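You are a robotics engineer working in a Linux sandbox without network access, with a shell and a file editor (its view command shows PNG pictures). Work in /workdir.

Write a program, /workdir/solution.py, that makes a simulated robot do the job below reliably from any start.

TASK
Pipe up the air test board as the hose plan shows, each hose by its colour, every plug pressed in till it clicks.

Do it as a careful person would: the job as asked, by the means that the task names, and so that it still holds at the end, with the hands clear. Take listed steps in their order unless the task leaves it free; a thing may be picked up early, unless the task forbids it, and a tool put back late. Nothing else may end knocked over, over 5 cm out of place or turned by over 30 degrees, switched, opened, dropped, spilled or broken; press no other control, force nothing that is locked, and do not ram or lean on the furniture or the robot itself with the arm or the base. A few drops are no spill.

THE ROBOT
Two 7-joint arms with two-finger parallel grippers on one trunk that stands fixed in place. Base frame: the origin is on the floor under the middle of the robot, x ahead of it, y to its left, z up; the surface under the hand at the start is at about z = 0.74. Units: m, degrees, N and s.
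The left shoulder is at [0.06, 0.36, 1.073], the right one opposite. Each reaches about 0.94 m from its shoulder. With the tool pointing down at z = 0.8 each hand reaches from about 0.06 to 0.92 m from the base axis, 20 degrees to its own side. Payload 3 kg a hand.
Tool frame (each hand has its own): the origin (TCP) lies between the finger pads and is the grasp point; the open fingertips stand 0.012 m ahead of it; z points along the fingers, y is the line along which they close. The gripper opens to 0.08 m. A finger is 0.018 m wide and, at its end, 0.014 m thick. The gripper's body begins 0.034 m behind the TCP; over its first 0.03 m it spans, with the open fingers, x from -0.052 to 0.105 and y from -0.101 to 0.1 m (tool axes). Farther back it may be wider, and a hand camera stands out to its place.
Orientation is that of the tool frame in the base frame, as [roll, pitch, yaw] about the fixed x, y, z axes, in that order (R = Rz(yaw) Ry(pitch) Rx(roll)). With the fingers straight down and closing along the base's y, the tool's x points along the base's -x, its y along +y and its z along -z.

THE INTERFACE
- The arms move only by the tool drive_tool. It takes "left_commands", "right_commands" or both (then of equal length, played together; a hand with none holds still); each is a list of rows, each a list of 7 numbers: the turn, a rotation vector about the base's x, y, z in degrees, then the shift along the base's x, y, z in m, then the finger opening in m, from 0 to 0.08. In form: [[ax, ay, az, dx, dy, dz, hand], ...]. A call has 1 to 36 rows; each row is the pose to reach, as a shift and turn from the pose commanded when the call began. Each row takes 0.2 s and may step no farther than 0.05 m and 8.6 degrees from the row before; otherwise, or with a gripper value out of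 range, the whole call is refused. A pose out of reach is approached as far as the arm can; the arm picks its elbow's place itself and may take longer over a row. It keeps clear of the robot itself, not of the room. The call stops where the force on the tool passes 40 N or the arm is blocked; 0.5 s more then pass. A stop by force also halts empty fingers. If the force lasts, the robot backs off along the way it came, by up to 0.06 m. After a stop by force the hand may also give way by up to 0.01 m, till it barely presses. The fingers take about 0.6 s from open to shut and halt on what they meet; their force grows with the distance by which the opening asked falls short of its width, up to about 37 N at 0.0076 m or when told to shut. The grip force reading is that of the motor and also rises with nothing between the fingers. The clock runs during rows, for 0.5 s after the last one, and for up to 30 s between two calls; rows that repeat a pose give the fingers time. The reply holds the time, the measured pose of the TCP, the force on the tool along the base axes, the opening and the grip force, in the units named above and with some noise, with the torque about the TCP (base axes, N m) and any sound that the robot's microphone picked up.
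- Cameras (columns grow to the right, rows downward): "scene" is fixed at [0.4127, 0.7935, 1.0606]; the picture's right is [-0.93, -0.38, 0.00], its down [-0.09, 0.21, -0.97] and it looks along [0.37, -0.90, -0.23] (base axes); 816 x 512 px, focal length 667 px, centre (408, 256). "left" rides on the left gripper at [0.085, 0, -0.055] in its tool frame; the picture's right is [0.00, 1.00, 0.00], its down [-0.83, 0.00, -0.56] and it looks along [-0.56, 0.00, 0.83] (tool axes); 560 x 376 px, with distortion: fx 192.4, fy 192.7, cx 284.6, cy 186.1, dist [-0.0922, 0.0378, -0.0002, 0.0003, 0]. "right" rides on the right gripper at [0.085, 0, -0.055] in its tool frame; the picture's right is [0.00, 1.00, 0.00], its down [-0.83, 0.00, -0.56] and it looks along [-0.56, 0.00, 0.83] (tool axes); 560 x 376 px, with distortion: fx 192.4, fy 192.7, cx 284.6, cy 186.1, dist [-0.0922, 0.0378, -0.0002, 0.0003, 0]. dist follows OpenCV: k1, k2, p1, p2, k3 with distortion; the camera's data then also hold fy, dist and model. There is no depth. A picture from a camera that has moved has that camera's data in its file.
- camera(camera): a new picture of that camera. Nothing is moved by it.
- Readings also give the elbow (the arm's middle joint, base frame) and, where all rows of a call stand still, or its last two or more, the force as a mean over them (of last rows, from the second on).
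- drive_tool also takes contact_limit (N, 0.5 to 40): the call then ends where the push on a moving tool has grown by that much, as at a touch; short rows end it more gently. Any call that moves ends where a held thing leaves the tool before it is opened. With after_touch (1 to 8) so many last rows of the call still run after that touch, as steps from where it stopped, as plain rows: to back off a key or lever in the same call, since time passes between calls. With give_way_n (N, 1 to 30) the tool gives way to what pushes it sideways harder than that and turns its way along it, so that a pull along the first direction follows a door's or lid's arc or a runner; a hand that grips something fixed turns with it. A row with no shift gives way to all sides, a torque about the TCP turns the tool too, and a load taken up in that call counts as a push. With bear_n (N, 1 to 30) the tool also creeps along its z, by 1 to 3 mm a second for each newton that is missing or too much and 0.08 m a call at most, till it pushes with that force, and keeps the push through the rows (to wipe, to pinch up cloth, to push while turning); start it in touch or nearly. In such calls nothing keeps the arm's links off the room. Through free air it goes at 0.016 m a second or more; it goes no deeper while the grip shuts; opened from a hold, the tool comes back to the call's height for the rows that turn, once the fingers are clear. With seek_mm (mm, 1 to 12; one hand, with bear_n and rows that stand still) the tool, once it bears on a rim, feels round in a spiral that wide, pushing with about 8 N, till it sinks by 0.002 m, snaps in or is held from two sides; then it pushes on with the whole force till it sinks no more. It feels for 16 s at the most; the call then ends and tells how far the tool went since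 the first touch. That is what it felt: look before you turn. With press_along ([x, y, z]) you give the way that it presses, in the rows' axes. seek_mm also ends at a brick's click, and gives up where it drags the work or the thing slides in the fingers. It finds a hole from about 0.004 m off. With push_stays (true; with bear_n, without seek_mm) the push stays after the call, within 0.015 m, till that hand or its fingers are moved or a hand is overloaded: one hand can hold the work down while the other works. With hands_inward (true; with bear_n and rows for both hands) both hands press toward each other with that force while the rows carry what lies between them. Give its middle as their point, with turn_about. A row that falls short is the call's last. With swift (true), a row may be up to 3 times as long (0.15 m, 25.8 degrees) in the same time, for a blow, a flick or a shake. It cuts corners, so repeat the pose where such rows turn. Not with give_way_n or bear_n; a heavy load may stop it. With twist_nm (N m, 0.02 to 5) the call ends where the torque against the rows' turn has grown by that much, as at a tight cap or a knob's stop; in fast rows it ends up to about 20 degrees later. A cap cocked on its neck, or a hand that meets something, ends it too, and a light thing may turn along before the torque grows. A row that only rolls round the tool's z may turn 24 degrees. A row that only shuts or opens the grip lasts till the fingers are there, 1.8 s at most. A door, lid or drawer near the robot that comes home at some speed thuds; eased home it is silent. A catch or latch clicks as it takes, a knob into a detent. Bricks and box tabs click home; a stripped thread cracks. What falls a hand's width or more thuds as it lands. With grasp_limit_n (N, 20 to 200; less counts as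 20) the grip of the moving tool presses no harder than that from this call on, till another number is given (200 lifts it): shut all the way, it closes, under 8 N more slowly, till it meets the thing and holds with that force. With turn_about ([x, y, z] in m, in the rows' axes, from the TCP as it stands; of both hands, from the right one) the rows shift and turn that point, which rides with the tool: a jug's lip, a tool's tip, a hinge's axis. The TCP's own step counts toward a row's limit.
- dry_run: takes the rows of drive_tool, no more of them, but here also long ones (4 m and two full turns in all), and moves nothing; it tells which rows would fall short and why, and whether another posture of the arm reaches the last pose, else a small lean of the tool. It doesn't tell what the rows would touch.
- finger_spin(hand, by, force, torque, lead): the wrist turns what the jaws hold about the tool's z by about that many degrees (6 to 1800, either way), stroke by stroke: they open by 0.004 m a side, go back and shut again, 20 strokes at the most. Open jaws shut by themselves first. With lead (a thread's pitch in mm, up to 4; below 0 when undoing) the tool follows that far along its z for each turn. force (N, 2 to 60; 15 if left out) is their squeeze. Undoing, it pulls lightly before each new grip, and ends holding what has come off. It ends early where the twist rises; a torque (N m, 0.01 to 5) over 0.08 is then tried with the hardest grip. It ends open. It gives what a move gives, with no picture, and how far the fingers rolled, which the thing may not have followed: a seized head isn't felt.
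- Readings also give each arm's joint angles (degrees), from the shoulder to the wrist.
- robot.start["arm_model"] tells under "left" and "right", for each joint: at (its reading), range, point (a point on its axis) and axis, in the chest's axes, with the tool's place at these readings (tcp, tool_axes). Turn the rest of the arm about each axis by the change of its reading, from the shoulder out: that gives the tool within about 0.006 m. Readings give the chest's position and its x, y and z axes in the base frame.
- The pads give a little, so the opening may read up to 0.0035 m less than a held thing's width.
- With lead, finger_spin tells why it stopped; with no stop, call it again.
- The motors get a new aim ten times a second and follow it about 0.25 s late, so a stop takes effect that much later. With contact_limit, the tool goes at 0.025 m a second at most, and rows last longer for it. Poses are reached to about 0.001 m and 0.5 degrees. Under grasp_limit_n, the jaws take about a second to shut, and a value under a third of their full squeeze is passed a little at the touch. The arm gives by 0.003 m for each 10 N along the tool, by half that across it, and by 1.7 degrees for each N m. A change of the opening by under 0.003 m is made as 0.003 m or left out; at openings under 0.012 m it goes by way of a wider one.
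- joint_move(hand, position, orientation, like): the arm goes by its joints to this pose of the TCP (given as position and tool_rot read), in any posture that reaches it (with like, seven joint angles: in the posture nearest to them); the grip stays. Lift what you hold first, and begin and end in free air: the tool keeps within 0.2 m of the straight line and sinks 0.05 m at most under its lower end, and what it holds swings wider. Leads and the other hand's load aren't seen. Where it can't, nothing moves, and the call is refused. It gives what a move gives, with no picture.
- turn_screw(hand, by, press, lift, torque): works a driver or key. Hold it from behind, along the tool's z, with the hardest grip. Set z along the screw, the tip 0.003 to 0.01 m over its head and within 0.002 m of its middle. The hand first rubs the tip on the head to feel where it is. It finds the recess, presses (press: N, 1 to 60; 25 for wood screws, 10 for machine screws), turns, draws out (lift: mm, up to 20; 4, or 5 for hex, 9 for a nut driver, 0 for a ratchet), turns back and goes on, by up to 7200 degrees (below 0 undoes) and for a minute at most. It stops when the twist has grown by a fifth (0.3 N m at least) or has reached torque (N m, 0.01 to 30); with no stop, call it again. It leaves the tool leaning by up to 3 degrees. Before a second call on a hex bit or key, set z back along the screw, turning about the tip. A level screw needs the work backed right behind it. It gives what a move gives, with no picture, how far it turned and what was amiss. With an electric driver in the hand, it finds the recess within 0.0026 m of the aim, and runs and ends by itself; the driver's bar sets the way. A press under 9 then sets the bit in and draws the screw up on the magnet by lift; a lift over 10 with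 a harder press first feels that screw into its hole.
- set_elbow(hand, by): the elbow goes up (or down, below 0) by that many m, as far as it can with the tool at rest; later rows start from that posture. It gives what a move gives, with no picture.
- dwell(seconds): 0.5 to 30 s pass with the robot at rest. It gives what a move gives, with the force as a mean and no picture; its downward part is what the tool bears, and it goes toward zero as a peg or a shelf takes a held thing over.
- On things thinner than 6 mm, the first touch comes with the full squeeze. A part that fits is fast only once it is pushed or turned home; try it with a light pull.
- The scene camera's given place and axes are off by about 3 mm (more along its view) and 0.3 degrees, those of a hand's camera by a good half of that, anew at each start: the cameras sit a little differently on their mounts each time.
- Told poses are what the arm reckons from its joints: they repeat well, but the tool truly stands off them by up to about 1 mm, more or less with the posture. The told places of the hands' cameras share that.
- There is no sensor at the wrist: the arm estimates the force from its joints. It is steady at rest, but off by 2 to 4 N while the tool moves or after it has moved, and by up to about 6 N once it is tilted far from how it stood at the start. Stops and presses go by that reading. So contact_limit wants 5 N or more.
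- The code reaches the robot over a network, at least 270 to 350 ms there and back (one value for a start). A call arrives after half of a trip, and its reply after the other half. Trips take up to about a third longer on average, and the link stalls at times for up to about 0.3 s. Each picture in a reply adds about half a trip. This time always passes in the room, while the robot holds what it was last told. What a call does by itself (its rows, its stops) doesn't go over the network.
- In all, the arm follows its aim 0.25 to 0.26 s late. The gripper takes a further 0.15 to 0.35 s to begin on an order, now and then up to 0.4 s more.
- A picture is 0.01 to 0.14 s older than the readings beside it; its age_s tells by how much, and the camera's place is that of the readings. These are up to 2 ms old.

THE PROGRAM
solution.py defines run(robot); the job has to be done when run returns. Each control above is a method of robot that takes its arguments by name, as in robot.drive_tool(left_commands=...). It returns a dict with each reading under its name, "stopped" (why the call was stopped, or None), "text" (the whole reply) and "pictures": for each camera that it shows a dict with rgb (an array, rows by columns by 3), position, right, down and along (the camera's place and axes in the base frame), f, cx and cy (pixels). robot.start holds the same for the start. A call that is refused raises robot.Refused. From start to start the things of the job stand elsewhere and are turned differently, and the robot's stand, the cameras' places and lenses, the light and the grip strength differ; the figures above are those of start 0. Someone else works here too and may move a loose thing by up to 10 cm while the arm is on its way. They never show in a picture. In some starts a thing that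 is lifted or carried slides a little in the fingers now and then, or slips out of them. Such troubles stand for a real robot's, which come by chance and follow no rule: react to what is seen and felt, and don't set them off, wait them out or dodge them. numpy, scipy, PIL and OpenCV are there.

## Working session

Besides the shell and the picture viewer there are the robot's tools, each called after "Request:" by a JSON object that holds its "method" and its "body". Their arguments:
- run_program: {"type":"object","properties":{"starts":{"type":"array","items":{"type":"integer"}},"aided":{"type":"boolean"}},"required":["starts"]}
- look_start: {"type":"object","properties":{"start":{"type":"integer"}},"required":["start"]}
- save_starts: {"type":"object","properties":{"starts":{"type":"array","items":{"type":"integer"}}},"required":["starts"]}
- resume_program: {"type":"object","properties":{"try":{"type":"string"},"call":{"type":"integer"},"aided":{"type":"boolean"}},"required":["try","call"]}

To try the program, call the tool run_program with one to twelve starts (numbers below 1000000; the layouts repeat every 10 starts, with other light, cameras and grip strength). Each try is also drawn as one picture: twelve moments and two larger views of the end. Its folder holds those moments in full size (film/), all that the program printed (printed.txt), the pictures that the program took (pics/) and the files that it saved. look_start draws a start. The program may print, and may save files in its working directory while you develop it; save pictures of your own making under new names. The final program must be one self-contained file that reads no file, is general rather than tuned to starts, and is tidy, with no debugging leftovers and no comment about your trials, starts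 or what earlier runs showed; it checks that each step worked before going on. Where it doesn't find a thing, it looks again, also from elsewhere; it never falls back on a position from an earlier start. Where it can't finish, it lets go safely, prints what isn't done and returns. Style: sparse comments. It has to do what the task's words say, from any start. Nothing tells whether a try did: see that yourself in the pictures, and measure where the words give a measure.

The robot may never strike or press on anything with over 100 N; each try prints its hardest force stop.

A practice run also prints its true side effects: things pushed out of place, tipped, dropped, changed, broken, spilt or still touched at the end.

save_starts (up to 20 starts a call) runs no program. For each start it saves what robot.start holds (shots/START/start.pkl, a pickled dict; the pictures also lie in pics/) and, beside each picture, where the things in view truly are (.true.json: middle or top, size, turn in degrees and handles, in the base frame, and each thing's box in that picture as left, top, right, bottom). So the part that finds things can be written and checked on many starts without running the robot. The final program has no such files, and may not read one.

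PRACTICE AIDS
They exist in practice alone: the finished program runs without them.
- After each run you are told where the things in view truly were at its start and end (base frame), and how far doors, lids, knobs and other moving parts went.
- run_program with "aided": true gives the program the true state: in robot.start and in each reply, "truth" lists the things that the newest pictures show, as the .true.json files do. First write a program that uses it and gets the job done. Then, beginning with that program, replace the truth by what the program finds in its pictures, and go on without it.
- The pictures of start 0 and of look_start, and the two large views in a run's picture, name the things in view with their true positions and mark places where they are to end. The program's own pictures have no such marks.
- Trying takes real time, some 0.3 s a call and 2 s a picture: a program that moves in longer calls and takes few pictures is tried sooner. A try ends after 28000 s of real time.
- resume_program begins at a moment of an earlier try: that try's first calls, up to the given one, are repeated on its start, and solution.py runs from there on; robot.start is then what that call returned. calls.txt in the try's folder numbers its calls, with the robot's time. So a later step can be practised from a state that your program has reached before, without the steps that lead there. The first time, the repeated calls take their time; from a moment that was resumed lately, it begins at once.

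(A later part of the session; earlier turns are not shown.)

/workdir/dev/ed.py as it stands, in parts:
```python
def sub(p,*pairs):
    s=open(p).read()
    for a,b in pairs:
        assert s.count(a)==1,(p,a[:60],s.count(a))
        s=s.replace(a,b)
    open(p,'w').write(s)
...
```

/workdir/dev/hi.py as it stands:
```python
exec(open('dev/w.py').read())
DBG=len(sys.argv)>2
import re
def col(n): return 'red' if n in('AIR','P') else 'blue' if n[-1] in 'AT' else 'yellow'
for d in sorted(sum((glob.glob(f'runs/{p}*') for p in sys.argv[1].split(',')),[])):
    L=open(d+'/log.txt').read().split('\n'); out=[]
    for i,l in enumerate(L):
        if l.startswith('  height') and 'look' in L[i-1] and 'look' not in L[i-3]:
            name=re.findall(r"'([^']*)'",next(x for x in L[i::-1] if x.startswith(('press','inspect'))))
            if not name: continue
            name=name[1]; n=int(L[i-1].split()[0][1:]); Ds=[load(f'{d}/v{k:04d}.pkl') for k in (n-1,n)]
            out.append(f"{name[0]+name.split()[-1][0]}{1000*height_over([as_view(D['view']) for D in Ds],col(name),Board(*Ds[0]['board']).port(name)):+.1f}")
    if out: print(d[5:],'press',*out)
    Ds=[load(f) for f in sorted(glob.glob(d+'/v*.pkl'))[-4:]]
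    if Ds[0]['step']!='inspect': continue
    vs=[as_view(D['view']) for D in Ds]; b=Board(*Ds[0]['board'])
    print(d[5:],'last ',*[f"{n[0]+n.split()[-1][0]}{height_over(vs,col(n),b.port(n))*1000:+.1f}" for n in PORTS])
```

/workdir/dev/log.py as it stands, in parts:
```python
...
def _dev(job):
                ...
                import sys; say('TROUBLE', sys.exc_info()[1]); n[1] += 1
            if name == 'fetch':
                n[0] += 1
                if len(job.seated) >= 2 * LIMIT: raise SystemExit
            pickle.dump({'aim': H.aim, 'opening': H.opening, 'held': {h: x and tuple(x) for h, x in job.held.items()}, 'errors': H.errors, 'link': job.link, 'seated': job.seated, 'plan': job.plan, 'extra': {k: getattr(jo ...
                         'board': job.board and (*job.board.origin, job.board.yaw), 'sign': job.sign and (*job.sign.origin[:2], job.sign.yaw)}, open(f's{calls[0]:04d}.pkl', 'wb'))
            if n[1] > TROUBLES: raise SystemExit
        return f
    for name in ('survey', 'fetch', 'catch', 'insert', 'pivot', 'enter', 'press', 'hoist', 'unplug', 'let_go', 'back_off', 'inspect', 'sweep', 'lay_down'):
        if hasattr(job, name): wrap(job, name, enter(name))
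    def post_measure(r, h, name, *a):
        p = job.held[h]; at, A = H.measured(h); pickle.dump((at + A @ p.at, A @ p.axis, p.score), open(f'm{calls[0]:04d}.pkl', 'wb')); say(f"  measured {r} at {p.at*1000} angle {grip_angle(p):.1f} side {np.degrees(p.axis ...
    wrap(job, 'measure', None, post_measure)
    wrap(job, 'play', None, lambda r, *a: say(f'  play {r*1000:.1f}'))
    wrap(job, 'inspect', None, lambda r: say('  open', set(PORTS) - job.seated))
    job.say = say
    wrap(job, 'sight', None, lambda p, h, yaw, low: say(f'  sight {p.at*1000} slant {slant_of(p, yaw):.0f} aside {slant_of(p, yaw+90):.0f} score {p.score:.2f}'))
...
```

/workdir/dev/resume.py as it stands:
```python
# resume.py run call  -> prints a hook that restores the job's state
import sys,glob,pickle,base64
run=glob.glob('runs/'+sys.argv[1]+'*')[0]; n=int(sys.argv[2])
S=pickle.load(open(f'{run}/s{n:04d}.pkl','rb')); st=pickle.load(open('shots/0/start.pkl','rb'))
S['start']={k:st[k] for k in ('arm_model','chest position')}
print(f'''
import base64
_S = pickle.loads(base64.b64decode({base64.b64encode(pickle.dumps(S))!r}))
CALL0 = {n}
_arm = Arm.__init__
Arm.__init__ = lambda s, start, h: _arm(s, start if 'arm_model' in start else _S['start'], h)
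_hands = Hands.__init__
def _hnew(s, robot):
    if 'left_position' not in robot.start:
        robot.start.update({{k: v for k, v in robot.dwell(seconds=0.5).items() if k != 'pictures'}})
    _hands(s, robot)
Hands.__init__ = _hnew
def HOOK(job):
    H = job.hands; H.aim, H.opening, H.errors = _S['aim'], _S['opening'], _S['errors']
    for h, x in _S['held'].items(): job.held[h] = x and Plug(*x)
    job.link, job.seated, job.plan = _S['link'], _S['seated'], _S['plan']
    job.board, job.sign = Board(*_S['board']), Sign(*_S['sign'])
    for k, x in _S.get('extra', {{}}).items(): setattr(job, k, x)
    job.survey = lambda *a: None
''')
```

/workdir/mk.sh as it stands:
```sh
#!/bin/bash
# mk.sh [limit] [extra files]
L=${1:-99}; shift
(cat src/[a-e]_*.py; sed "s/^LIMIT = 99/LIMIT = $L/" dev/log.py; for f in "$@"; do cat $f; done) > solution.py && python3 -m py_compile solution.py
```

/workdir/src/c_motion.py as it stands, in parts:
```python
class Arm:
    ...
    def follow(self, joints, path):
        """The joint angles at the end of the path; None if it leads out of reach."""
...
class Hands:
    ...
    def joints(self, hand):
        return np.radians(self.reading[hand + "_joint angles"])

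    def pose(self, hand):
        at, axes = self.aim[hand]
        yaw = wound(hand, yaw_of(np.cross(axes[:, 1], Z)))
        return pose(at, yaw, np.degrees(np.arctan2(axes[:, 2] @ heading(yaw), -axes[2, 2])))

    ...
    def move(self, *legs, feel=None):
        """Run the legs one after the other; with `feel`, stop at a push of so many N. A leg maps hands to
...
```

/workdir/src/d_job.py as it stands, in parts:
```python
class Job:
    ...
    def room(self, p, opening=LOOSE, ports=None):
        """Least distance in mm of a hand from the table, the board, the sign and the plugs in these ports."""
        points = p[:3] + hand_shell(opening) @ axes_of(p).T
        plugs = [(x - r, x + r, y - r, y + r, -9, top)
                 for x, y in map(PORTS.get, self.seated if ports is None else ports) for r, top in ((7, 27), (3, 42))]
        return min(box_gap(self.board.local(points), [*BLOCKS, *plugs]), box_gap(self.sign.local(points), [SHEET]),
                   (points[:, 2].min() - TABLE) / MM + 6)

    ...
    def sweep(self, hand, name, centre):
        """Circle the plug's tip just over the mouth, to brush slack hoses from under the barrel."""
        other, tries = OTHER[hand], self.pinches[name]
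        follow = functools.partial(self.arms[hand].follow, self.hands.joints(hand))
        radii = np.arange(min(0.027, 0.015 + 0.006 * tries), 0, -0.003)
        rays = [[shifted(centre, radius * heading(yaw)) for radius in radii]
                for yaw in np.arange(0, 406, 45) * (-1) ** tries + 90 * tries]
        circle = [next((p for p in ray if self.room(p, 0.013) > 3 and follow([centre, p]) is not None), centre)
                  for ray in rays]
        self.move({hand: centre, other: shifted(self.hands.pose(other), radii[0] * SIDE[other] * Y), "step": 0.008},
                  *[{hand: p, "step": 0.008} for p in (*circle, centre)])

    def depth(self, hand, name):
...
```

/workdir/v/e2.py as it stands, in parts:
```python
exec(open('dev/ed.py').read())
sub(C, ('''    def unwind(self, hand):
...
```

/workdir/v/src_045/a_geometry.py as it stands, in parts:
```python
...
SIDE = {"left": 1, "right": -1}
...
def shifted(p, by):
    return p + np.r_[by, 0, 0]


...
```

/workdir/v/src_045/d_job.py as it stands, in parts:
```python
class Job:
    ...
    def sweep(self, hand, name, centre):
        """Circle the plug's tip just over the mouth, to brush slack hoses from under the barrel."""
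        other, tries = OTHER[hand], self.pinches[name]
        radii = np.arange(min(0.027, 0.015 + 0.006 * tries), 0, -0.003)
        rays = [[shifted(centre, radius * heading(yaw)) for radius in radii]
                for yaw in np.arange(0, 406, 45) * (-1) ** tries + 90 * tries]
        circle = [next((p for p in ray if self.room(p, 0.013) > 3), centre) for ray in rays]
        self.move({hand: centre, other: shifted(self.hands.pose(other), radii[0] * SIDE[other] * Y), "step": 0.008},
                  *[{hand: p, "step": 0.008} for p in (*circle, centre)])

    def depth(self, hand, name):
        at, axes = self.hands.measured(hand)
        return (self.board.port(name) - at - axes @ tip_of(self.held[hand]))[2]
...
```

```bash
cd /workdir && cat > v/e3.py <<'E'
exec(open('dev/ed.py').read())
sub(D, ('''        circle = [next((p for p in ray if self.room(p, 0.013) > 3 and follow([centre, p]) is not None), centre)
                  for ray in rays]
        self.move({hand: centre, other: shifted(self.hands.pose(other), radii[0] * SIDE[other] * Y), "step": 0.008},
                  *[{hand: p, "step": 0.008} for p in (*circle, centre)])
''','''        circle = [next((p for p in ray if self.room(p, 0.013) > 3), centre) for ray in rays]
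        aside = shifted(self.hands.pose(other), radii[0] * SIDE[other] * Y)
        with contextlib.suppress(OutOfReach):
            self.move({hand: centre, other: aside, "step": 0.008},
                      *[{hand: p, "step": 0.008} for p in (*circle, centre)])
'''),
('''        follow = functools.partial(self.arms[hand].follow, self.hands.joints(hand))
''',''))
E
python3 v/e3.py; sed -n '/def sweep/,/def clicks/p' src/d_job.py; grep -n "step" dev/sim*.py | head
```

```text
    def sweep(self, hand, name, centre):
        """Circle the plug's tip just over the mouth, to brush slack hoses from under the barrel."""
        other, tries = OTHER[hand], self.pinches[name]
        radii = np.arange(min(0.027, 0.015 + 0.006 * tries), 0, -0.003)
        rays = [[shifted(centre, radius * heading(yaw)) for radius in radii]
                for yaw in np.arange(0, 406, 45) * (-1) ** tries + 90 * tries]
        circle = [next((p for p in ray if self.room(p, 0.013) > 3), centre) for ray in rays]
        aside = shifted(self.hands.pose(other), radii[0] * SIDE[other] * Y)
        with contextlib.suppress(OutOfReach):
            self.move({hand: centre, other: aside, "step": 0.008},
                      *[{hand: p, "step": 0.008} for p in (*circle, centre)])

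    def depth(self, hand, name):
        at, axes = self.hands.measured(hand)
        return (self.board.port(name) - at - axes @ tip_of(self.held[hand]))[2]

    def enter(self, hand, name, yaw, ahead, aside):
        """Dip the plug's tip at the mouth, so many mm off the aim, and tell whether it went in."""
        plug = self.held[hand]
        ahead -= grip_angle(plug) < 33
        aim = self.board.port(name) + MM * (ahead * heading(yaw) + aside * heading(yaw + 90))
        mouth = carrying(tip_of(plug), aim, yaw, grip_angle(plug))
        if self.seated:
            self.sweep(hand, name, shifted(mouth, 0.0025 * Z))
        self.move({hand: shifted(mouth, 0.004 * Z), "step": 0.008, "wait": 1},
                  {hand: shifted(mouth, -0.0085 * Z), "step": 0.004, "wait": 1})
        if self.depth(hand, name) > 0.003:
            return True
        self.move({hand: shifted(mouth, 0.01 * Z), "step": 0.008})
        return False

    def clicks(self, *legs):
dev/sim.py:45:        s.q[h]=j.arms[h].follow(j.arms[h].posture,steps([j.arms[h].home,shifted(p,0.1*Z),p])); j.hands.aim[h]=(p[:3],axes_of(p)); j.hands.opening[h]=0; j.held[h]=Plug(GRIP,grip_axis(45),1)
dev/sim.py:54:                while link in j.todo(): j.step(j.todo())
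dev/sim2.py:12:            while link in j.todo(): j.step(j.todo())
dev/sim2.py:27:            while link in j.todo(): j.step(j.todo())
dev/sim3.py:10:        while link in j.todo(): j.step(j.todo())
dev/sim4.py:9:        while link in j.todo(): j.step(j.todo())
dev/sim5.py:13:            try: j.step(j.todo())
```

```bash
cd /workdir && sed -i 's/j.step(j.todo())/j.step()/' dev/sim*.py && sed -i "s/'sweep', 'lay_down')/'sweep', 'lay_down', 'free_wrist')/" dev/log.py && (timeout 500 python3 dev/sim.py 0,7 2>&1 | tail -8); python3 dev/resume.py 046_start121 257 > v/hook.py && ./mk.sh 99 v/hook.py
```

```text
layout 0 left
   720 SO:r25/15/r18 3A:l-10/45/r12 SB:r30/15/r12 3B:l-10/45/r12 GO:l-25/45/r12 1A:r-10/47/r12 PO:r30/47/r10 2A:l-20/45/r6 PB:r15/47/r7 2B:l-10/45/r12 GB:l20/15/r9 1B:r5/47/r12 AA:l-40/45/r11 PP:r-5/47/r12
layout 7 right
   711 SO:l-25/15/r18 3A:r10/45/r12 SB:l30/15/r12 3B:r10/45/r12 GO:l-25/47/r12 1A:r-10/45/r12 PO:r30/45/r11 2A:l-20/47/r6 PB:r15/45/r8 2B:l-10/47/r12 GB:l20/15/r9 1B:r5/45/r12 AA:l-40/47/r11 PP:r-10/45/r12
```

Request:
{"method": "resume_program", "body": {"try": "046_start121", "call": 257}}

```text
start 121: the program ran to its end; ended at 1112 s after 118 calls; force stops 0; side effects: none; picture: runs/047_start121/film.png
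truly, at the start (base frame, m): blue air hose middle [0.663, 0.309, 0.743]; blue hose plug middle [0.666, 0.208, 0.747], turned 13.0 degrees; blue hose plug middle [0.703, 0.216, 0.747], turned -168.0 degrees; blue air hose middle [0.681, -0.43, 0.744]; blue hose plug middle [0.709, -0.334, 0.747], turned 154.0 degrees; blue hose plug middle [0.737, -0.345, 0.747], turned 154.0 degrees; blue air hose middle [0.849, -0.392, 0.743]; blue hose plug middle [0.848, -0.291, 0.747], turned -10.0 degrees; blue hose plug middle [0.885, -0.298, 0.747], turned 169.0 degrees; yellow air hose middle [0.641, -0.405, 0.744]; yellow hose plug middle [0.618, -0.304, 0.747], turned 5.0 degrees; yellow hose plug middle [0.65, -0.309, 0.747], turned 6.0 degrees; yellow air hose middle [0.796, 0.31, 0.743]; yellow hose plug middle [0.761, 0.215, 0.747], turned -7.0 degrees; yellow hose plug middle [0.798, 0.209, 0.747], turned 169.0 degrees; yellow air hose middle [0.862, 0.265, 0.743]
truly, at the end (base frame, m): blue air hose middle [0.776, -0.109, 0.813]; blue hose plug middle [0.812, -0.034, 0.808], turned -72.0 degrees; blue hose plug middle [0.706, -0.166, 0.808], turned 166.0 degrees; blue air hose middle [0.753, -0.163, 0.864]; blue hose plug middle [0.706, -0.11, 0.808], turned -117.0 degrees; blue hose plug middle [0.812, -0.154, 0.808], turned 25.0 degrees; blue air hose middle [0.799, -0.015, 0.841]; blue hose plug middle [0.706, -0.054, 0.808], turned -14.0 degrees; blue hose plug middle [0.812, 0.086, 0.808], turned -76.0 degrees; yellow air hose middle [0.737, -0.168, 0.877]; yellow hose plug middle [0.664, -0.11, 0.808], turned -93.0 degrees; yellow hose plug middle [0.812, -0.196, 0.808], turned 10.0 degrees; yellow air hose middle [0.722, -0.083, 0.846]; yellow hose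 plug middle [0.664, -0.166, 0.808], turned 166.0 degrees; yellow hose plug middle [0.812, -0.076, 0.808], turned -88.0 degrees; yellow air hose middle [0.775, -0.039, 0.842]
Trying again: the right hand fell short
```

```bash
cd /workdir; grep -v look runs/047_start121/log.txt | head -16 | cut -c1-220; python3 dev/hi.py 047 | grep last; grep -h -B12 "does not bring" runs/0{39,43,46}_*/log.txt | grep -v look | grep "measured\|TROUBLE\|insert\|pivot" | cut -c1-120 | head -50
```

```text
insert ['left', '2 B'] after #257
  #258 t751 gap184 room165 need231 r [ 780.8 -315.9  969.2] y15 l38 F[1 0 1] w23.8 q[ -16   32   68  157  -33 -181]  right hand out of reach, approached as far as the arm can: row 1 (row 1: joint 6 at its end (1 is at th
back_off [] after #258
TROUBLE the right hand fell short
free_wrist ['right'] after #258
  #259 t753 gap168 room150 need231 r [ 780.8 -316.2  969.1] y15 l38 F[0 0 1] w23.8 q[ -16   32   68  157  -33 -181] 
  #260 t755 gap171 room157 need231 r [ 780.3 -316.6 1000.5] y15 l54 F[2 0 1] w23.8 q[ -23   34   88  158  -10 -179] 
  #261 t760 gap171 room157 need231 r [ 689.9 -459.9 1029.6] y0 l0 F[2 1 1] w23.8 q[  0 -10 101   4  61 -11] 
  #262 t762 gap319 room55 need231 l [831.8 -31.  917.8] y-70 l40 F[ 0 -2 -2] w12.7 q[  6  33  57   4  38 -59] r [ 690.1 -459.6 1029.7] y0 l0 F[2 1 1] w23.8 q[  0 -10 101   4  61 -11] 
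  #263 t763 gap319 room55 need231 l [831.9 -30.9 917.8] y-70 l40 F[ 0 -2 -2] w12.7 q[  6  33  57   4  38 -59] r [ 690.1 -459.6 1029.7] y0 l0 F[2 1 1] w23.8 q[  0 -10 101   4  61 -11] 
insert ['left', '2 B'] after #263
  #264 t777 gap157 room33 need257 l [ 654.5 -109.2  854.1] y-10 l47 F[-2 -2  0] w12.7 q[ 74 -43 101 -18  -4  66] 
  #265 t782 gap48 room83 need221 r [ 733.7 -241.   918.8] y80 l32 F[2 1 2] w79.7 q[-10  17 101  32  44 -99] 
  measured True at [-1.9 -0.1 12.2] angle 43.2 side 0.1 tip [14.2 -0.  29.3] score 0.82
enter ['left', '2 B'] after #267
sweep ['left', '2 B'] after #267
047_start121 last  SO-0.3 SB-0.3 GO-0.5 PO-0.7 PB-0.2 GB-0.4 1A-0.4 2A-0.2 3A+0.1 1B-0.9 2B-1.3 3B-0.8 AA-1.1 PP-0.2
  measured True at [-2.8 -0.4 12.1] angle 92.3 side 0.0 tip [20.7 -0.3 11.1] score 0.71
pivot ['left'] after #199
  measured True at [-2.8 -0.5 12.2] angle 92.3 side 0.1 tip [20.7 -0.4 11.2] score 0.64
TROUBLE this grip does not bring the plug into port 2 A
  measured False at [-6.  0. 15.] angle 15.0 side 0.0 tip [ 0.1  0.  37.7] score 1.00
  measured False at [-6.  0. 15.] angle 15.0 side 0.0 tip [ 0.1  0.  37.7] score 1.00
  measured False at [-6.  0. 15.] angle 15.0 side 0.0 tip [ 0.1  0.  37.7] score 1.00
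TROUBLE this grip does not bring the plug into port GATE BACK
  measured False at [-6.  0. 15.] angle 15.0 side 0.0 tip [ 0.1  0.  37.7] score 1.00
  measured False at [-6.  0. 15.] angle 15.0 side 0.0 tip [ 0.1  0.  37.7] score 1.00
  measured False at [-6.  0. 15.] angle 15.0 side 0.0 tip [ 0.1  0.  37.7] score 1.00
TROUBLE this grip does not bring the plug into port GATE BACK
  measured False at [-6.  0. 15.] angle 15.0 side 0.0 tip [ 0.1  0.  37.7] score 1.00
  measured False at [-6.  0. 15.] angle 15.0 side 0.0 tip [ 0.1  0.  37.7] score 1.00
  measured False at [-6.  0. 15.] angle 15.0 side 0.0 tip [ 0.1  0.  37.7] score 1.00
TROUBLE this grip does not bring the plug into port GATE BACK
TROUBLE this grip does not bring the plug into port GATE BACK
  measured False at [-5.7  0.  14.7] angle 15.0 side 0.0 tip [ 0.4  0.  37.4] score 1.00
  measured False at [-5.7  0.  14.7] angle 15.0 side 0.0 tip [ 0.4  0.  37.4] score 1.00
  measured False at [-5.7  0.  14.7] angle 15.0 side 0.0 tip [ 0.4  0.  37.4] score 1.00
TROUBLE this grip does not bring the plug into port GATE BACK
```

```bash
cd /workdir && cp -r src v/src_048 && ./mk.sh 99 && echo ok
```

```text
ok
```

Request:
{"method": "run_program", "body": {"starts": [131,132,134,136,137,138,140,141,143,147,148,149]}}

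```text
start 131: the program ran to its end; ended at 1048 s after 339 calls; force stops 0; side effects: none; picture: runs/048_start131/film.png
truly, at the start (base frame, m): blue air hose middle [0.663, 0.309, 0.743]; blue hose plug middle [0.666, 0.208, 0.747], turned 13.0 degrees; blue hose plug middle [0.703, 0.216, 0.747], turned -168.0 degrees; blue air hose middle [0.681, -0.43, 0.744]; blue hose plug middle [0.709, -0.334, 0.747], turned 154.0 degrees; blue hose plug middle [0.737, -0.345, 0.747], turned 154.0 degrees; blue air hose middle [0.849, -0.392, 0.743]; blue hose plug middle [0.848, -0.291, 0.747], turned -10.0 degrees; blue hose plug middle [0.885, -0.298, 0.747], turned 169.0 degrees; yellow air hose middle [0.641, -0.405, 0.744]; yellow hose plug middle [0.618, -0.304, 0.747], turned 5.0 degrees; yellow hose plug middle [0.65, -0.309, 0.747], turned 6.0 degrees; yellow air hose middle [0.796, 0.31, 0.743]; yellow hose plug middle [0.761, 0.215, 0.747], turned -7.0 degrees; yellow hose plug middle [0.798, 0.209, 0.747], turned 169.0 degrees; yellow air hose middle [0.862, 0.265, 0.743]
truly, at the end (base frame, m): blue air hose middle [0.777, -0.11, 0.814]; blue hose plug middle [0.812, -0.034, 0.808], turned -73.0 degrees; blue hose plug middle [0.706, -0.166, 0.808], turned 174.0 degrees; blue air hose middle [0.752, -0.163, 0.866]; blue hose plug middle [0.706, -0.11, 0.808], turned -114.0 degrees; blue hose plug middle [0.812, -0.154, 0.808], turned 26.0 degrees; blue air hose middle [0.799, -0.014, 0.846]; blue hose plug middle [0.706, -0.054, 0.808], turned -7.0 degrees; blue hose plug middle [0.812, 0.086, 0.808], turned -69.0 degrees; yellow air hose middle [0.725, 0.015, 0.831]; yellow hose plug middle [0.812, 0.044, 0.808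], turned -61.0 degrees; yellow hose plug middle [0.664, -0.054, 0.808], turned 5.0 degrees; yellow air hose middle [0.745, -0.1, 0.869]; yellow hose plug middle [0.664, -0.166, 0.808], turned 174.0 degrees; yellow hose plug middle [0.812, -0.076, 0.808], turned -104.0 degrees; yellow air hose middle [0.765, -0.123, 0.871]

start 132: the program ran to its end; ended at 1081 s after 353 calls; force stops 0; side effects: none; picture: runs/048_start132/film.png
truly, at the start (base frame, m): blue air hose middle [0.685, 0.319, 0.743]; blue hose plug middle [0.666, 0.219, 0.747], turned 0.0 degrees; blue hose plug middle [0.704, 0.219, 0.747], turned 179.0 degrees; blue air hose middle [0.723, -0.425, 0.743]; blue hose plug middle [0.702, -0.325, 0.747], turned 1.0 degrees; blue hose plug middle [0.74, -0.325, 0.747], turned -180.0 degrees; blue air hose middle [0.859, -0.424, 0.743]; blue hose plug middle [0.853, -0.322, 0.747], turned -7.0 degrees; blue hose plug middle [0.89, -0.327, 0.747], turned 172.0 degrees; yellow air hose middle [0.636, -0.396, 0.743]; yellow hose plug middle [0.616, -0.296, 0.747], turned 175.0 degrees; yellow hose plug middle [0.654, -0.296, 0.747], turned 178.0 degrees; yellow air hose middle [0.777, 0.27, 0.743]; yellow hose plug middle [0.746, 0.174, 0.747], turned -6.0 degrees; yellow hose plug middle [0.783, 0.168, 0.747], turned 171.0 degrees; yellow air hose middle [0.854, 0.281, 0.743]
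truly, at the end (base frame, m): blue air hose middle [0.761, 0.03, 0.848]; blue hose plug middle [0.706, -0.054, 0.808], turned -105.0 degrees; blue hose plug middle [0.812, 0.086, 0.808], turned 151.0 degrees; blue air hose middle [0.788, -0.118, 0.841]; blue hose plug middle [0.812, -0.034, 0.808], turned 18.0 degrees; blue hose plug middle [0.706, -0.166, 0.808], turned -60.0 degrees; blue air hose middle [0.8, -0.099, 0.853]; blue hose plug middle [0.812, -0.154, 0.808], turned 25.0 degrees; blue hose plug middle [0.706, -0.11, 0.808], turned -80.0 degrees; yellow air hose middle [0.737, -0.166, 0.881]; yellow hose plug middle [0.664, -0.11, 0.808], turned -106.0 degrees; yellow hose plug middle [0.812, -0.196, 0.808], turned 12.0 degrees; yellow air hose middle [0.721, -0.083, 0.846]; yellow hose plug middle [0.664, -0.166, 0.808], turned 177.0 degrees; yellow hose plug middle [0.812, -0.076, 0.808], turned -103.0 degrees; yellow air hose middle [0.774, -0.034, 0.855]

start 134: the program ran to its end; ended at 1013 s after 338 calls; force stops 0; side effects: none; picture: runs/048_start134/film.png
truly, at the start (base frame, m): blue air hose middle [0.702, 0.344, 0.743]; blue hose plug middle [0.656, 0.254, 0.747], turned -16.0 degrees; blue hose plug middle [0.692, 0.243, 0.747], turned 163.0 degrees; blue air hose middle [0.735, -0.393, 0.743]; blue hose plug middle [0.7, -0.297, 0.747], turned 10.0 degrees; blue hose plug middle [0.738, -0.291, 0.747], turned -172.0 degrees; blue air hose middle [0.836, -0.328, 0.743]; blue hose plug middle [0.872, -0.233, 0.747], turned -31.0 degrees; blue hose plug middle [0.905, -0.253, 0.747], turned 148.0 degrees; yellow air hose middle [0.663, -0.385, 0.743]; yellow hose plug middle [0.622, -0.293, 0.747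], turned -172.0 degrees; yellow hose plug middle [0.659, -0.284, 0.747], turned -170.0 degrees; yellow air hose middle [0.787, 0.352, 0.743]; yellow hose plug middle [0.752, 0.257, 0.747], turned -7.0 degrees; yellow hose plug middle [0.79, 0.25, 0.747], turned 169.0 degrees; yellow air hose middle [0.88, 0.319, 0.743]
truly, at the end (base frame, m): blue air hose middle [0.75, 0.085, 0.844]; blue hose plug middle [0.706, -0.004, 0.808], turned -104.0 degrees; blue hose plug middle [0.812, 0.136, 0.808], turned 154.0 degrees; blue air hose middle [0.799, -0.081, 0.835]; blue hose plug middle [0.706, -0.116, 0.808], turned 9.0 degrees; blue hose plug middle [0.812, 0.016, 0.808], turned -74.0 degrees; blue air hose middle [0.792, -0.039, 0.841]; blue hose plug middle [0.812, -0.104, 0.808], turned 29.0 degrees; blue hose plug middle [0.706, -0.06, 0.808], turned -74.0 degrees; yellow air hose middle [0.756, -0.092, 0.857]; yellow hose plug middle [0.664, -0.116, 0.808], turned -95.0 degrees; yellow hose plug middle [0.812, -0.026, 0.808], turned 29.0 degrees; yellow air hose middle [0.768, -0.068, 0.861]; yellow hose plug middle [0.664, -0.06, 0.807], turned 171.0 degrees; yellow hose plug middle [0.812, -0.146, 0.808], turned -114.0 degrees; yellow air hose middle [0.77, 0.014, 0.849]

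start 136: the program ran to its end; ended at 1013 s after 338 calls; force stops 0; side effects: none; picture: runs/048_start136/film.png
truly, at the start (base frame, m): blue air hose middle [0.703, 0.381, 0.743]; blue hose plug middle [0.677, 0.283, 0.747], turned -4.0 degrees; blue hose plug middle [0.714, 0.28, 0.747], turned 175.0 degrees; blue air hose middle [0.688, -0.356, 0.743]; blue hose plug middle [0.662, -0.257, 0.747], turned 4.0 degrees; blue hose plug middle [0.7, -0.255, 0.747], turned -177.0 degrees; blue air hose middle [0.832, -0.399, 0.743]; blue hose plug middle [0.779, -0.312, 0.747], turned 21.0 degrees; blue hose plug middle [0.815, -0.299, 0.747], turned -160.0 degrees; yellow air hose middle [0.545, -0.331, 0.743]; yellow hose plug middle [0.574, -0.234, 0.747], turned -28.0 degrees; yellow hose plug middle [0.608, -0.251, 0.747], turned -27.0 degrees; yellow air hose middle [0.774, 0.334, 0.743]; yellow hose plug middle [0.751, 0.235, 0.747], turned -1.0 degrees; yellow hose plug middle [0.789, 0.233, 0.747], turned 176.0 degrees; yellow air hose middle [0.833, 0.359, 0.743]
truly, at the end (base frame, m): blue air hose middle [0.758, 0.081, 0.848]; blue hose plug middle [0.706, -0.004, 0.808], turned -104.0 degrees; blue hose plug middle [0.812, 0.136, 0.808], turned 158.0 degrees; blue air hose middle [0.796, -0.068, 0.868]; blue hose plug middle [0.812, 0.016, 0.808], turned -110.0 degrees; blue hose plug middle [0.706, -0.116, 0.808], turned 14.0 degrees; blue air hose middle [0.789, -0.037, 0.845]; blue hose plug middle [0.812, -0.104, 0.808], turned 31.0 degrees; blue hose plug middle [0.706, -0.06, 0.808], turned -70.0 degrees; yellow air hose middle [0.738, -0.115, 0.88]; yellow hose plug middle [0.664, -0.06, 0.808], turned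 -97.0 degrees; yellow hose plug middle [0.812, -0.146, 0.808], turned 9.0 degrees; yellow air hose middle [0.749, -0.055, 0.844]; yellow hose plug middle [0.664, -0.116, 0.808], turned 169.0 degrees; yellow hose plug middle [0.812, -0.026, 0.808], turned -104.0 degrees; yellow air hose middle [0.775, 0.019, 0.853]

start 137: the program ran to its end; ended at 1252 s after 428 calls; force stops 0; side effects: none; picture: runs/048_start137/film.png
truly, at the start (base frame, m): blue air hose middle [0.67, 0.375, 0.743]; blue hose plug middle [0.667, 0.274, 0.747], turned 10.0 degrees; blue hose plug middle [0.705, 0.281, 0.747], turned -171.0 degrees; blue air hose middle [0.673, -0.294, 0.745]; blue hose plug middle [0.699, -0.197, 0.747], turned 153.0 degrees; blue hose plug middle [0.735, -0.211, 0.747], turned 155.0 degrees; blue air hose middle [0.811, -0.295, 0.743]; blue hose plug middle [0.828, -0.195, 0.747], turned -20.0 degrees; blue hose plug middle [0.864, -0.208, 0.747], turned 159.0 degrees; yellow air hose middle [0.665, -0.315, 0.745]; yellow hose plug middle [0.595, -0.245, 0.747], turned 32.0 degrees; yellow hose plug middle [0.621, -0.223, 0.747], turned 18.0 degrees; yellow air hose middle [0.775, 0.417, 0.743]; yellow hose plug middle [0.759, 0.317, 0.747], turned 4.0 degrees; yellow hose plug middle [0.797, 0.318, 0.747], turned -179.0 degrees; yellow air hose middle [0.869, 0.391, 0.743]
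truly, at the end (base frame, m): blue air hose middle [0.737, 0.025, 0.822]; blue hose plug middle [0.706, -0.066, 0.808], turned -83.0 degrees; blue hose plug middle [0.812, 0.066, 0.808], turned 160.0 degrees; blue air hose middle [0.752, -0.062, 0.868]; blue hose plug middle [0.706, -0.01, 0.808], turned -100.0 degrees; blue hose plug middle [0.812, -0.054, 0.808], turned 25.0 degrees; blue air hose middle [0.798, 0.085, 0.834]; blue hose plug middle [0.706, 0.046, 0.808], turned -7.0 degrees; blue hose plug middle [0.812, 0.186, 0.808], turned -78.0 degrees; yellow air hose middle [0.739, -0.061, 0.884]; yellow hose plug middle [0.664, -0.01, 0.808], turned -95.0 degrees; yellow hose plug middle [0.812, -0.096, 0.808], turned 20.0 degrees; yellow air hose middle [0.774, -0.047, 0.83]; yellow hose plug middle [0.812, 0.024, 0.808], turned -138.0 degrees; yellow hose plug middle [0.664, -0.066, 0.808], turned -129.0 degrees; yellow air hose middle [0.772, 0.066, 0.839]
Trying again: the right hand fell short
Trying again: the plug is not home in 1 A

start 138: the program ran to its end; ended at 1081 s after 370 calls; force stops 0; side effects: none; picture: runs/048_start138/film.png
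truly, at the start (base frame, m): blue air hose middle [0.723, 0.229, 0.743]; blue hose plug middle [0.677, 0.14, 0.747], turned 161.0 degrees; blue hose plug middle [0.712, 0.128, 0.747], turned 162.0 degrees; blue air hose middle [0.706, -0.492, 0.743]; blue hose plug middle [0.705, -0.391, 0.747], turned -10.0 degrees; blue hose plug middle [0.743, -0.398, 0.747], turned 169.0 degrees; blue air hose middle [0.787, -0.463, 0.743]; blue hose plug middle [0.812, -0.365, 0.747], turned -25.0 degrees; blue hose plug middle [0.847, -0.381, 0.747], turned 154.0 degrees; yellow air hose middle [0.6, -0.447, 0.743]; yellow hose plug middle [0.617, -0.348, 0.747], turned 154.0 degrees; yellow hose plug middle [0.653, -0.361, 0.747], turned 157.0 degrees; yellow air hose middle [0.791, 0.223, 0.743]; yellow hose plug middle [0.76, 0.126, 0.747], turned -5.0 degrees; yellow hose plug middle [0.798, 0.123, 0.747], turned 173.0 degrees; yellow air hose middle [0.852, 0.238, 0.743]
truly, at the end (base frame, m): blue air hose middle [0.743, -0.011, 0.827]; blue hose plug middle [0.706, -0.104, 0.808], turned -106.0 degrees; blue hose plug middle [0.812, 0.036, 0.808], turned 146.0 degrees; blue air hose middle [0.787, -0.167, 0.84]; blue hose plug middle [0.812, -0.084, 0.808], turned 18.0 degrees; blue hose plug middle [0.706, -0.216, 0.808], turned -69.0 degrees; blue air hose middle [0.792, -0.139, 0.842]; blue hose plug middle [0.812, -0.204, 0.808], turned 32.0 degrees; blue hose plug middle [0.706, -0.16, 0.808], turned -74.0 degrees; yellow air hose middle [0.756, -0.192, 0.856]; yellow hose plug middle [0.664, -0.216, 0.808], turned -93.0 degrees; yellow hose plug middle [0.812, -0.126, 0.808], turned 30.0 degrees; yellow air hose middle [0.767, -0.17, 0.866]; yellow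 hose plug middle [0.664, -0.16, 0.808], turned 174.0 degrees; yellow hose plug middle [0.812, -0.246, 0.808], turned -120.0 degrees; yellow air hose middle [0.752, -0.059, 0.887]

start 140: the program ran to its end; ended at 1015 s after 336 calls; force stops 0; side effects: none; picture: runs/048_start140/film.png
truly, at the start (base frame, m): blue air hose middle [0.643, 0.302, 0.743]; blue hose plug middle [0.678, 0.207, 0.747], turned 31.0 degrees; blue hose plug middle [0.71, 0.226, 0.747], turned -150.0 degrees; blue air hose middle [0.732, -0.446, 0.743]; blue hose plug middle [0.703, -0.349, 0.747], turned 6.0 degrees; blue hose plug middle [0.741, -0.345, 0.747], turned -175.0 degrees; blue air hose middle [0.807, -0.415, 0.743]; blue hose plug middle [0.783, -0.317, 0.747], turned 3.0 degrees; blue hose plug middle [0.821, -0.315, 0.747], turned -178.0 degrees; yellow air hose middle [0.643, -0.453, 0.743]; yellow hose plug middle [0.613, -0.356, 0.747], turned -179.0 degrees; yellow hose plug middle [0.651, -0.352, 0.747], turned -176.0 degrees; yellow air hose middle [0.769, 0.268, 0.743]; yellow hose plug middle [0.765, 0.167, 0.747], turned 10.0 degrees; yellow hose plug middle [0.803, 0.172, 0.747], turned -173.0 degrees; yellow air hose middle [0.877, 0.311, 0.743]
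truly, at the end (base frame, m): blue air hose middle [0.755, 0.029, 0.852]; blue hose plug middle [0.706, -0.054, 0.808], turned -103.0 degrees; blue hose plug middle [0.812, 0.086, 0.808], turned 151.0 degrees; blue air hose middle [0.75, -0.072, 0.836]; blue hose plug middle [0.812, -0.034, 0.808], turned 33.0 degrees; blue hose plug middle [0.706, -0.166, 0.808], turned -70.0 degrees; blue air hose middle [0.793, -0.098, 0.825]; blue hose plug middle [0.812, -0.154, 0.808], turned 33.0 degrees; blue hose plug middle [0.706, -0.11, 0.808], turned -80.0 degrees; yellow air hose middle [0.755, -0.141, 0.859]; yellow hose plug middle [0.664, -0.166, 0.808], turned -92.0 degrees; yellow hose plug middle [0.812, -0.076, 0.808], turned 43.0 degrees; yellow air hose middle [0.767, -0.123, 0.868]; yellow hose plug middle [0.664, -0.11, 0.808], turned 166.0 degrees; yellow hose plug middle [0.812, -0.196, 0.808], turned -129.0 degrees; yellow air hose middle [0.774, -0.034, 0.856]

start 141: the program ran to its end; ended at 1139 s after 389 calls; force stops 0; side effects: none; picture: runs/048_start141/film.png
truly, at the start (base frame, m): blue air hose middle [0.663, 0.309, 0.743]; blue hose plug middle [0.666, 0.208, 0.747], turned 13.0 degrees; blue hose plug middle [0.703, 0.216, 0.747], turned -168.0 degrees; blue air hose middle [0.681, -0.43, 0.744]; blue hose plug middle [0.709, -0.334, 0.747], turned 154.0 degrees; blue hose plug middle [0.737, -0.345, 0.747], turned 154.0 degrees; blue air hose middle [0.849, -0.392, 0.743]; blue hose plug middle [0.848, -0.291, 0.747], turned -10.0 degrees; blue hose plug middle [0.885, -0.298, 0.747], turned 169.0 degrees; yellow air hose middle [0.641, -0.405, 0.744]; yellow hose plug middle [0.618, -0.304, 0.747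], turned 5.0 degrees; yellow hose plug middle [0.65, -0.309, 0.747], turned 6.0 degrees; yellow air hose middle [0.796, 0.31, 0.743]; yellow hose plug middle [0.761, 0.215, 0.747], turned -7.0 degrees; yellow hose plug middle [0.798, 0.209, 0.747], turned 169.0 degrees; yellow air hose middle [0.862, 0.265, 0.743]
truly, at the end (base frame, m): blue air hose middle [0.788, -0.124, 0.823]; blue hose plug middle [0.812, -0.034, 0.808], turned -72.0 degrees; blue hose plug middle [0.706, -0.166, 0.808], turned 174.0 degrees; blue air hose middle [0.751, -0.163, 0.868]; blue hose plug middle [0.706, -0.11, 0.808], turned -115.0 degrees; blue hose plug middle [0.812, -0.154, 0.808], turned 26.0 degrees; blue air hose middle [0.798, -0.016, 0.841]; blue hose plug middle [0.706, -0.054, 0.808], turned -13.0 degrees; blue hose plug middle [0.812, 0.086, 0.808], turned -82.0 degrees; yellow air hose middle [0.735, -0.168, 0.878]; yellow hose plug middle [0.664, -0.11, 0.808], turned -92.0 degrees; yellow hose plug middle [0.812, -0.196, 0.808], turned 20.0 degrees; yellow air hose middle [0.733, -0.087, 0.856]; yellow hose plug middle [0.664, -0.166, 0.808], turned 174.0 degrees; yellow hose plug middle [0.812, -0.076, 0.808], turned -103.0 degrees; yellow air hose middle [0.774, -0.039, 0.845]

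start 143: the program ran to its end; ended at 1290 s after 449 calls; force stops 0; side effects: none; picture: runs/048_start143/film.png
truly, at the start (base frame, m): blue air hose middle [0.69, 0.296, 0.743]; blue hose plug middle [0.664, 0.198, 0.747], turned -4.0 degrees; blue hose plug middle [0.702, 0.196, 0.747], turned 175.0 degrees; blue air hose middle [0.719, -0.393, 0.743]; blue hose plug middle [0.701, -0.287, 0.747], turned 3.0 degrees; blue hose plug middle [0.739, -0.3, 0.747], turned -176.0 degrees; blue air hose middle [0.823, -0.433, 0.746]; blue hose plug middle [0.809, -0.336, 0.747], turned -168.0 degrees; blue hose plug middle [0.846, -0.336, 0.748], turned -177.0 degrees; yellow air hose middle [0.632, -0.423, 0.743]; yellow hose plug middle [0.616, -0.323, 0.747], turned 173.0 degrees; yellow hose plug middle [0.654, -0.324, 0.747], turned 176.0 degrees; yellow air hose middle [0.768, 0.303, 0.743]; yellow hose plug middle [0.757, 0.202, 0.747], turned 7.0 degrees; yellow hose plug middle [0.795, 0.205, 0.747], turned -176.0 degrees; yellow air hose middle [0.852, 0.295, 0.743]
truly, at the end (base frame, m): blue air hose middle [0.743, 0.038, 0.829]; blue hose plug middle [0.706, -0.054, 0.808], turned -99.0 degrees; blue hose plug middle [0.812, 0.086, 0.808], turned 153.0 degrees; blue air hose middle [0.789, -0.116, 0.84]; blue hose plug middle [0.812, -0.034, 0.808], turned 19.0 degrees; blue hose plug middle [0.706, -0.166, 0.808], turned -67.0 degrees; blue air hose middle [0.785, -0.102, 0.829]; blue hose plug middle [0.706, -0.11, 0.808], turned -17.0 degrees; blue hose plug middle [0.812, -0.154, 0.808], turned -149.0 degrees; yellow air hose middle [0.757, -0.143, 0.855]; yellow hose plug middle [0.664, -0.166, 0.808],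 turned -96.0 degrees; yellow hose plug middle [0.812, -0.076, 0.808], turned 31.0 degrees; yellow air hose middle [0.768, -0.116, 0.857]; yellow hose plug middle [0.664, -0.11, 0.808], turned 170.0 degrees; yellow hose plug middle [0.812, -0.196, 0.808], turned -100.0 degrees; yellow air hose middle [0.773, -0.033, 0.857]
Trying again: the plug is not home in P

start 147: the program ran to its end; ended at 1190 s after 395 calls; force stops 0; side effects: none; picture: runs/048_start147/film.png
truly, at the start (base frame, m): blue air hose middle [0.67, 0.375, 0.743]; blue hose plug middle [0.667, 0.274, 0.747], turned 10.0 degrees; blue hose plug middle [0.705, 0.281, 0.747], turned -171.0 degrees; blue air hose middle [0.673, -0.294, 0.745]; blue hose plug middle [0.699, -0.197, 0.747], turned 153.0 degrees; blue hose plug middle [0.735, -0.211, 0.747], turned 155.0 degrees; blue air hose middle [0.811, -0.295, 0.743]; blue hose plug middle [0.828, -0.195, 0.747], turned -20.0 degrees; blue hose plug middle [0.864, -0.208, 0.747], turned 159.0 degrees; yellow air hose middle [0.665, -0.315, 0.745]; yellow hose plug middle [0.595, -0.245, 0.747], turned 32.0 degrees; yellow hose plug middle [0.621, -0.223, 0.747], turned 18.0 degrees; yellow air hose middle [0.775, 0.417, 0.743]; yellow hose plug middle [0.759, 0.317, 0.747], turned 4.0 degrees; yellow hose plug middle [0.797, 0.318, 0.747], turned -179.0 degrees; yellow air hose middle [0.869, 0.391, 0.743]
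truly, at the end (base frame, m): blue air hose middle [0.744, 0.025, 0.839]; blue hose plug middle [0.706, -0.066, 0.808], turned -84.0 degrees; blue hose plug middle [0.812, 0.066, 0.808], turned 147.0 degrees; blue air hose middle [0.752, -0.061, 0.87]; blue hose plug middle [0.706, -0.01, 0.808], turned -101.0 degrees; blue hose plug middle [0.812, -0.054, 0.808], turned 27.0 degrees; blue air hose middle [0.798, 0.085, 0.835]; blue hose plug middle [0.706, 0.046, 0.808], turned -6.0 degrees; blue hose plug middle [0.812, 0.186, 0.808], turned -76.0 degrees; yellow air hose middle [0.738, -0.066, 0.88]; yellow hose plug middle [0.664, -0.01, 0.808], turned -95.0 degrees; yellow hose plug middle [0.812, -0.096, 0.808], turned 12.0 degrees; yellow air hose middle [0.771, -0.046, 0.83]; yellow hose plug middle [0.812, 0.024, 0.808], turned -170.0 degrees; yellow hose plug middle [0.664, -0.066, 0.808], turned -106.0 degrees; yellow air hose middle [0.773, 0.066, 0.849]
Trying again: the plug is not home in 2 A

start 148: the program ran to its end; ended at 1082 s after 355 calls; force stops 0; side effects: none; picture: runs/048_start148/film.png
truly, at the start (base frame, m): blue air hose middle [0.723, 0.229, 0.743]; blue hose plug middle [0.677, 0.14, 0.747], turned 161.0 degrees; blue hose plug middle [0.712, 0.128, 0.747], turned 162.0 degrees; blue air hose middle [0.706, -0.492, 0.743]; blue hose plug middle [0.705, -0.391, 0.747], turned -10.0 degrees; blue hose plug middle [0.743, -0.398, 0.747], turned 169.0 degrees; blue air hose middle [0.787, -0.463, 0.743]; blue hose plug middle [0.812, -0.365, 0.747], turned -25.0 degrees; blue hose plug middle [0.847, -0.381, 0.747], turned 154.0 degrees; yellow air hose middle [0.6, -0.447, 0.743]; yellow hose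 plug middle [0.617, -0.348, 0.747], turned 154.0 degrees; yellow hose plug middle [0.653, -0.361, 0.747], turned 157.0 degrees; yellow air hose middle [0.791, 0.223, 0.743]; yellow hose plug middle [0.76, 0.126, 0.747], turned -5.0 degrees; yellow hose plug middle [0.798, 0.123, 0.747], turned 173.0 degrees; yellow air hose middle [0.852, 0.238, 0.743]
truly, at the end (base frame, m): blue air hose middle [0.736, -0.006, 0.854]; blue hose plug middle [0.706, -0.104, 0.808], turned -94.0 degrees; blue hose plug middle [0.812, 0.036, 0.808], turned 151.0 degrees; blue air hose middle [0.787, -0.167, 0.84]; blue hose plug middle [0.812, -0.084, 0.808], turned 20.0 degrees; blue hose plug middle [0.706, -0.216, 0.808], turned -71.0 degrees; blue air hose middle [0.792, -0.139, 0.841]; blue hose plug middle [0.812, -0.204, 0.808], turned 27.0 degrees; blue hose plug middle [0.706, -0.16, 0.808], turned -66.0 degrees; yellow air hose middle [0.755, -0.193, 0.854]; yellow hose plug middle [0.664, -0.216, 0.808], turned -93.0 degrees; yellow hose plug middle [0.812, -0.126, 0.808], turned 40.0 degrees; yellow air hose middle [0.768, -0.17, 0.864]; yellow hose plug middle [0.664, -0.16, 0.808], turned 167.0 degrees; yellow hose plug middle [0.812, -0.246, 0.808], turned -116.0 degrees; yellow air hose middle [0.752, -0.06, 0.886]

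start 149: the program ran to its end; ended at 1058 s after 414 calls; force stops 0; side effects: none; picture: runs/048_start149/film.png
truly, at the start (base frame, m): blue air hose middle [0.678, 0.269, 0.743]; blue hose plug middle [0.672, 0.168, 0.747], turned 8.0 degrees; blue hose plug middle [0.71, 0.174, 0.747], turned -173.0 degrees; blue air hose middle [0.669, -0.443, 0.743]; blue hose plug middle [0.675, -0.342, 0.747], turned -14.0 degrees; blue hose plug middle [0.712, -0.351, 0.747], turned 165.0 degrees; blue air hose middle [0.834, -0.409, 0.743]; blue hose plug middle [0.776, -0.326, 0.747], turned 25.0 degrees; blue hose plug middle [0.811, -0.31, 0.747], turned -157.0 degrees; yellow air hose middle [0.599, -0.387, 0.743]; yellow hose plug middle [0.56, -0.294, 0.747], turned -173.0 degrees; yellow hose plug middle [0.597, -0.286, 0.747], turned -171.0 degrees; yellow air hose middle [0.763, 0.325, 0.744]; yellow hose plug middle [0.757, 0.225, 0.747], turned -176.0 degrees; yellow hose plug middle [0.776, 0.226, 0.747], turned 180.0 degrees; yellow air hose middle [0.801, 0.333, 0.744]
truly, at the end (base frame, m): blue air hose middle [0.776, -0.111, 0.815]; blue hose plug middle [0.812, -0.034, 0.808], turned -72.0 degrees; blue hose plug middle [0.706, -0.166, 0.808], turned 173.0 degrees; blue air hose middle [0.798, -0.016, 0.841]; blue hose plug middle [0.706, -0.054, 0.808], turned -13.0 degrees; blue hose plug middle [0.812, 0.086, 0.808], turned -83.0 degrees; blue air hose middle [0.791, -0.088, 0.841]; blue hose plug middle [0.812, -0.154, 0.808], turned 27.0 degrees; blue hose plug middle [0.706, -0.11, 0.808], turned -79.0 degrees; yellow air hose middle [0.756, -0.142, 0.855]; yellow hose plug middle [0.664, -0.166, 0.808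], turned -92.0 degrees; yellow hose plug middle [0.812, -0.076, 0.808], turned 30.0 degrees; yellow air hose middle [0.729, 0.427, 0.747]; yellow hose plug middle [0.63, 0.442, 0.747], turned -115.0 degrees; yellow air hose middle [0.768, -0.117, 0.858]; yellow hose plug middle [0.664, -0.11, 0.808], turned 165.0 degrees
Trying again: the free yellow plug was not seen
Trying again: the free yellow plug was not seen
Trying again: the free yellow plug was not seen
Trying again: no yellow hose was found in reach
Trying again: no yellow hose was found in reach
Trying again: no yellow hose was found in reach
Trying again: the yellow hose is not where it lay
Trying again: no yellow hose was found in reach
Trying again: no yellow hose was found in reach
Trying again: no yellow hose was found in reach
Trying again: no yellow hose was found in reach
Trying again: no yellow hose was found in reach
limit
```

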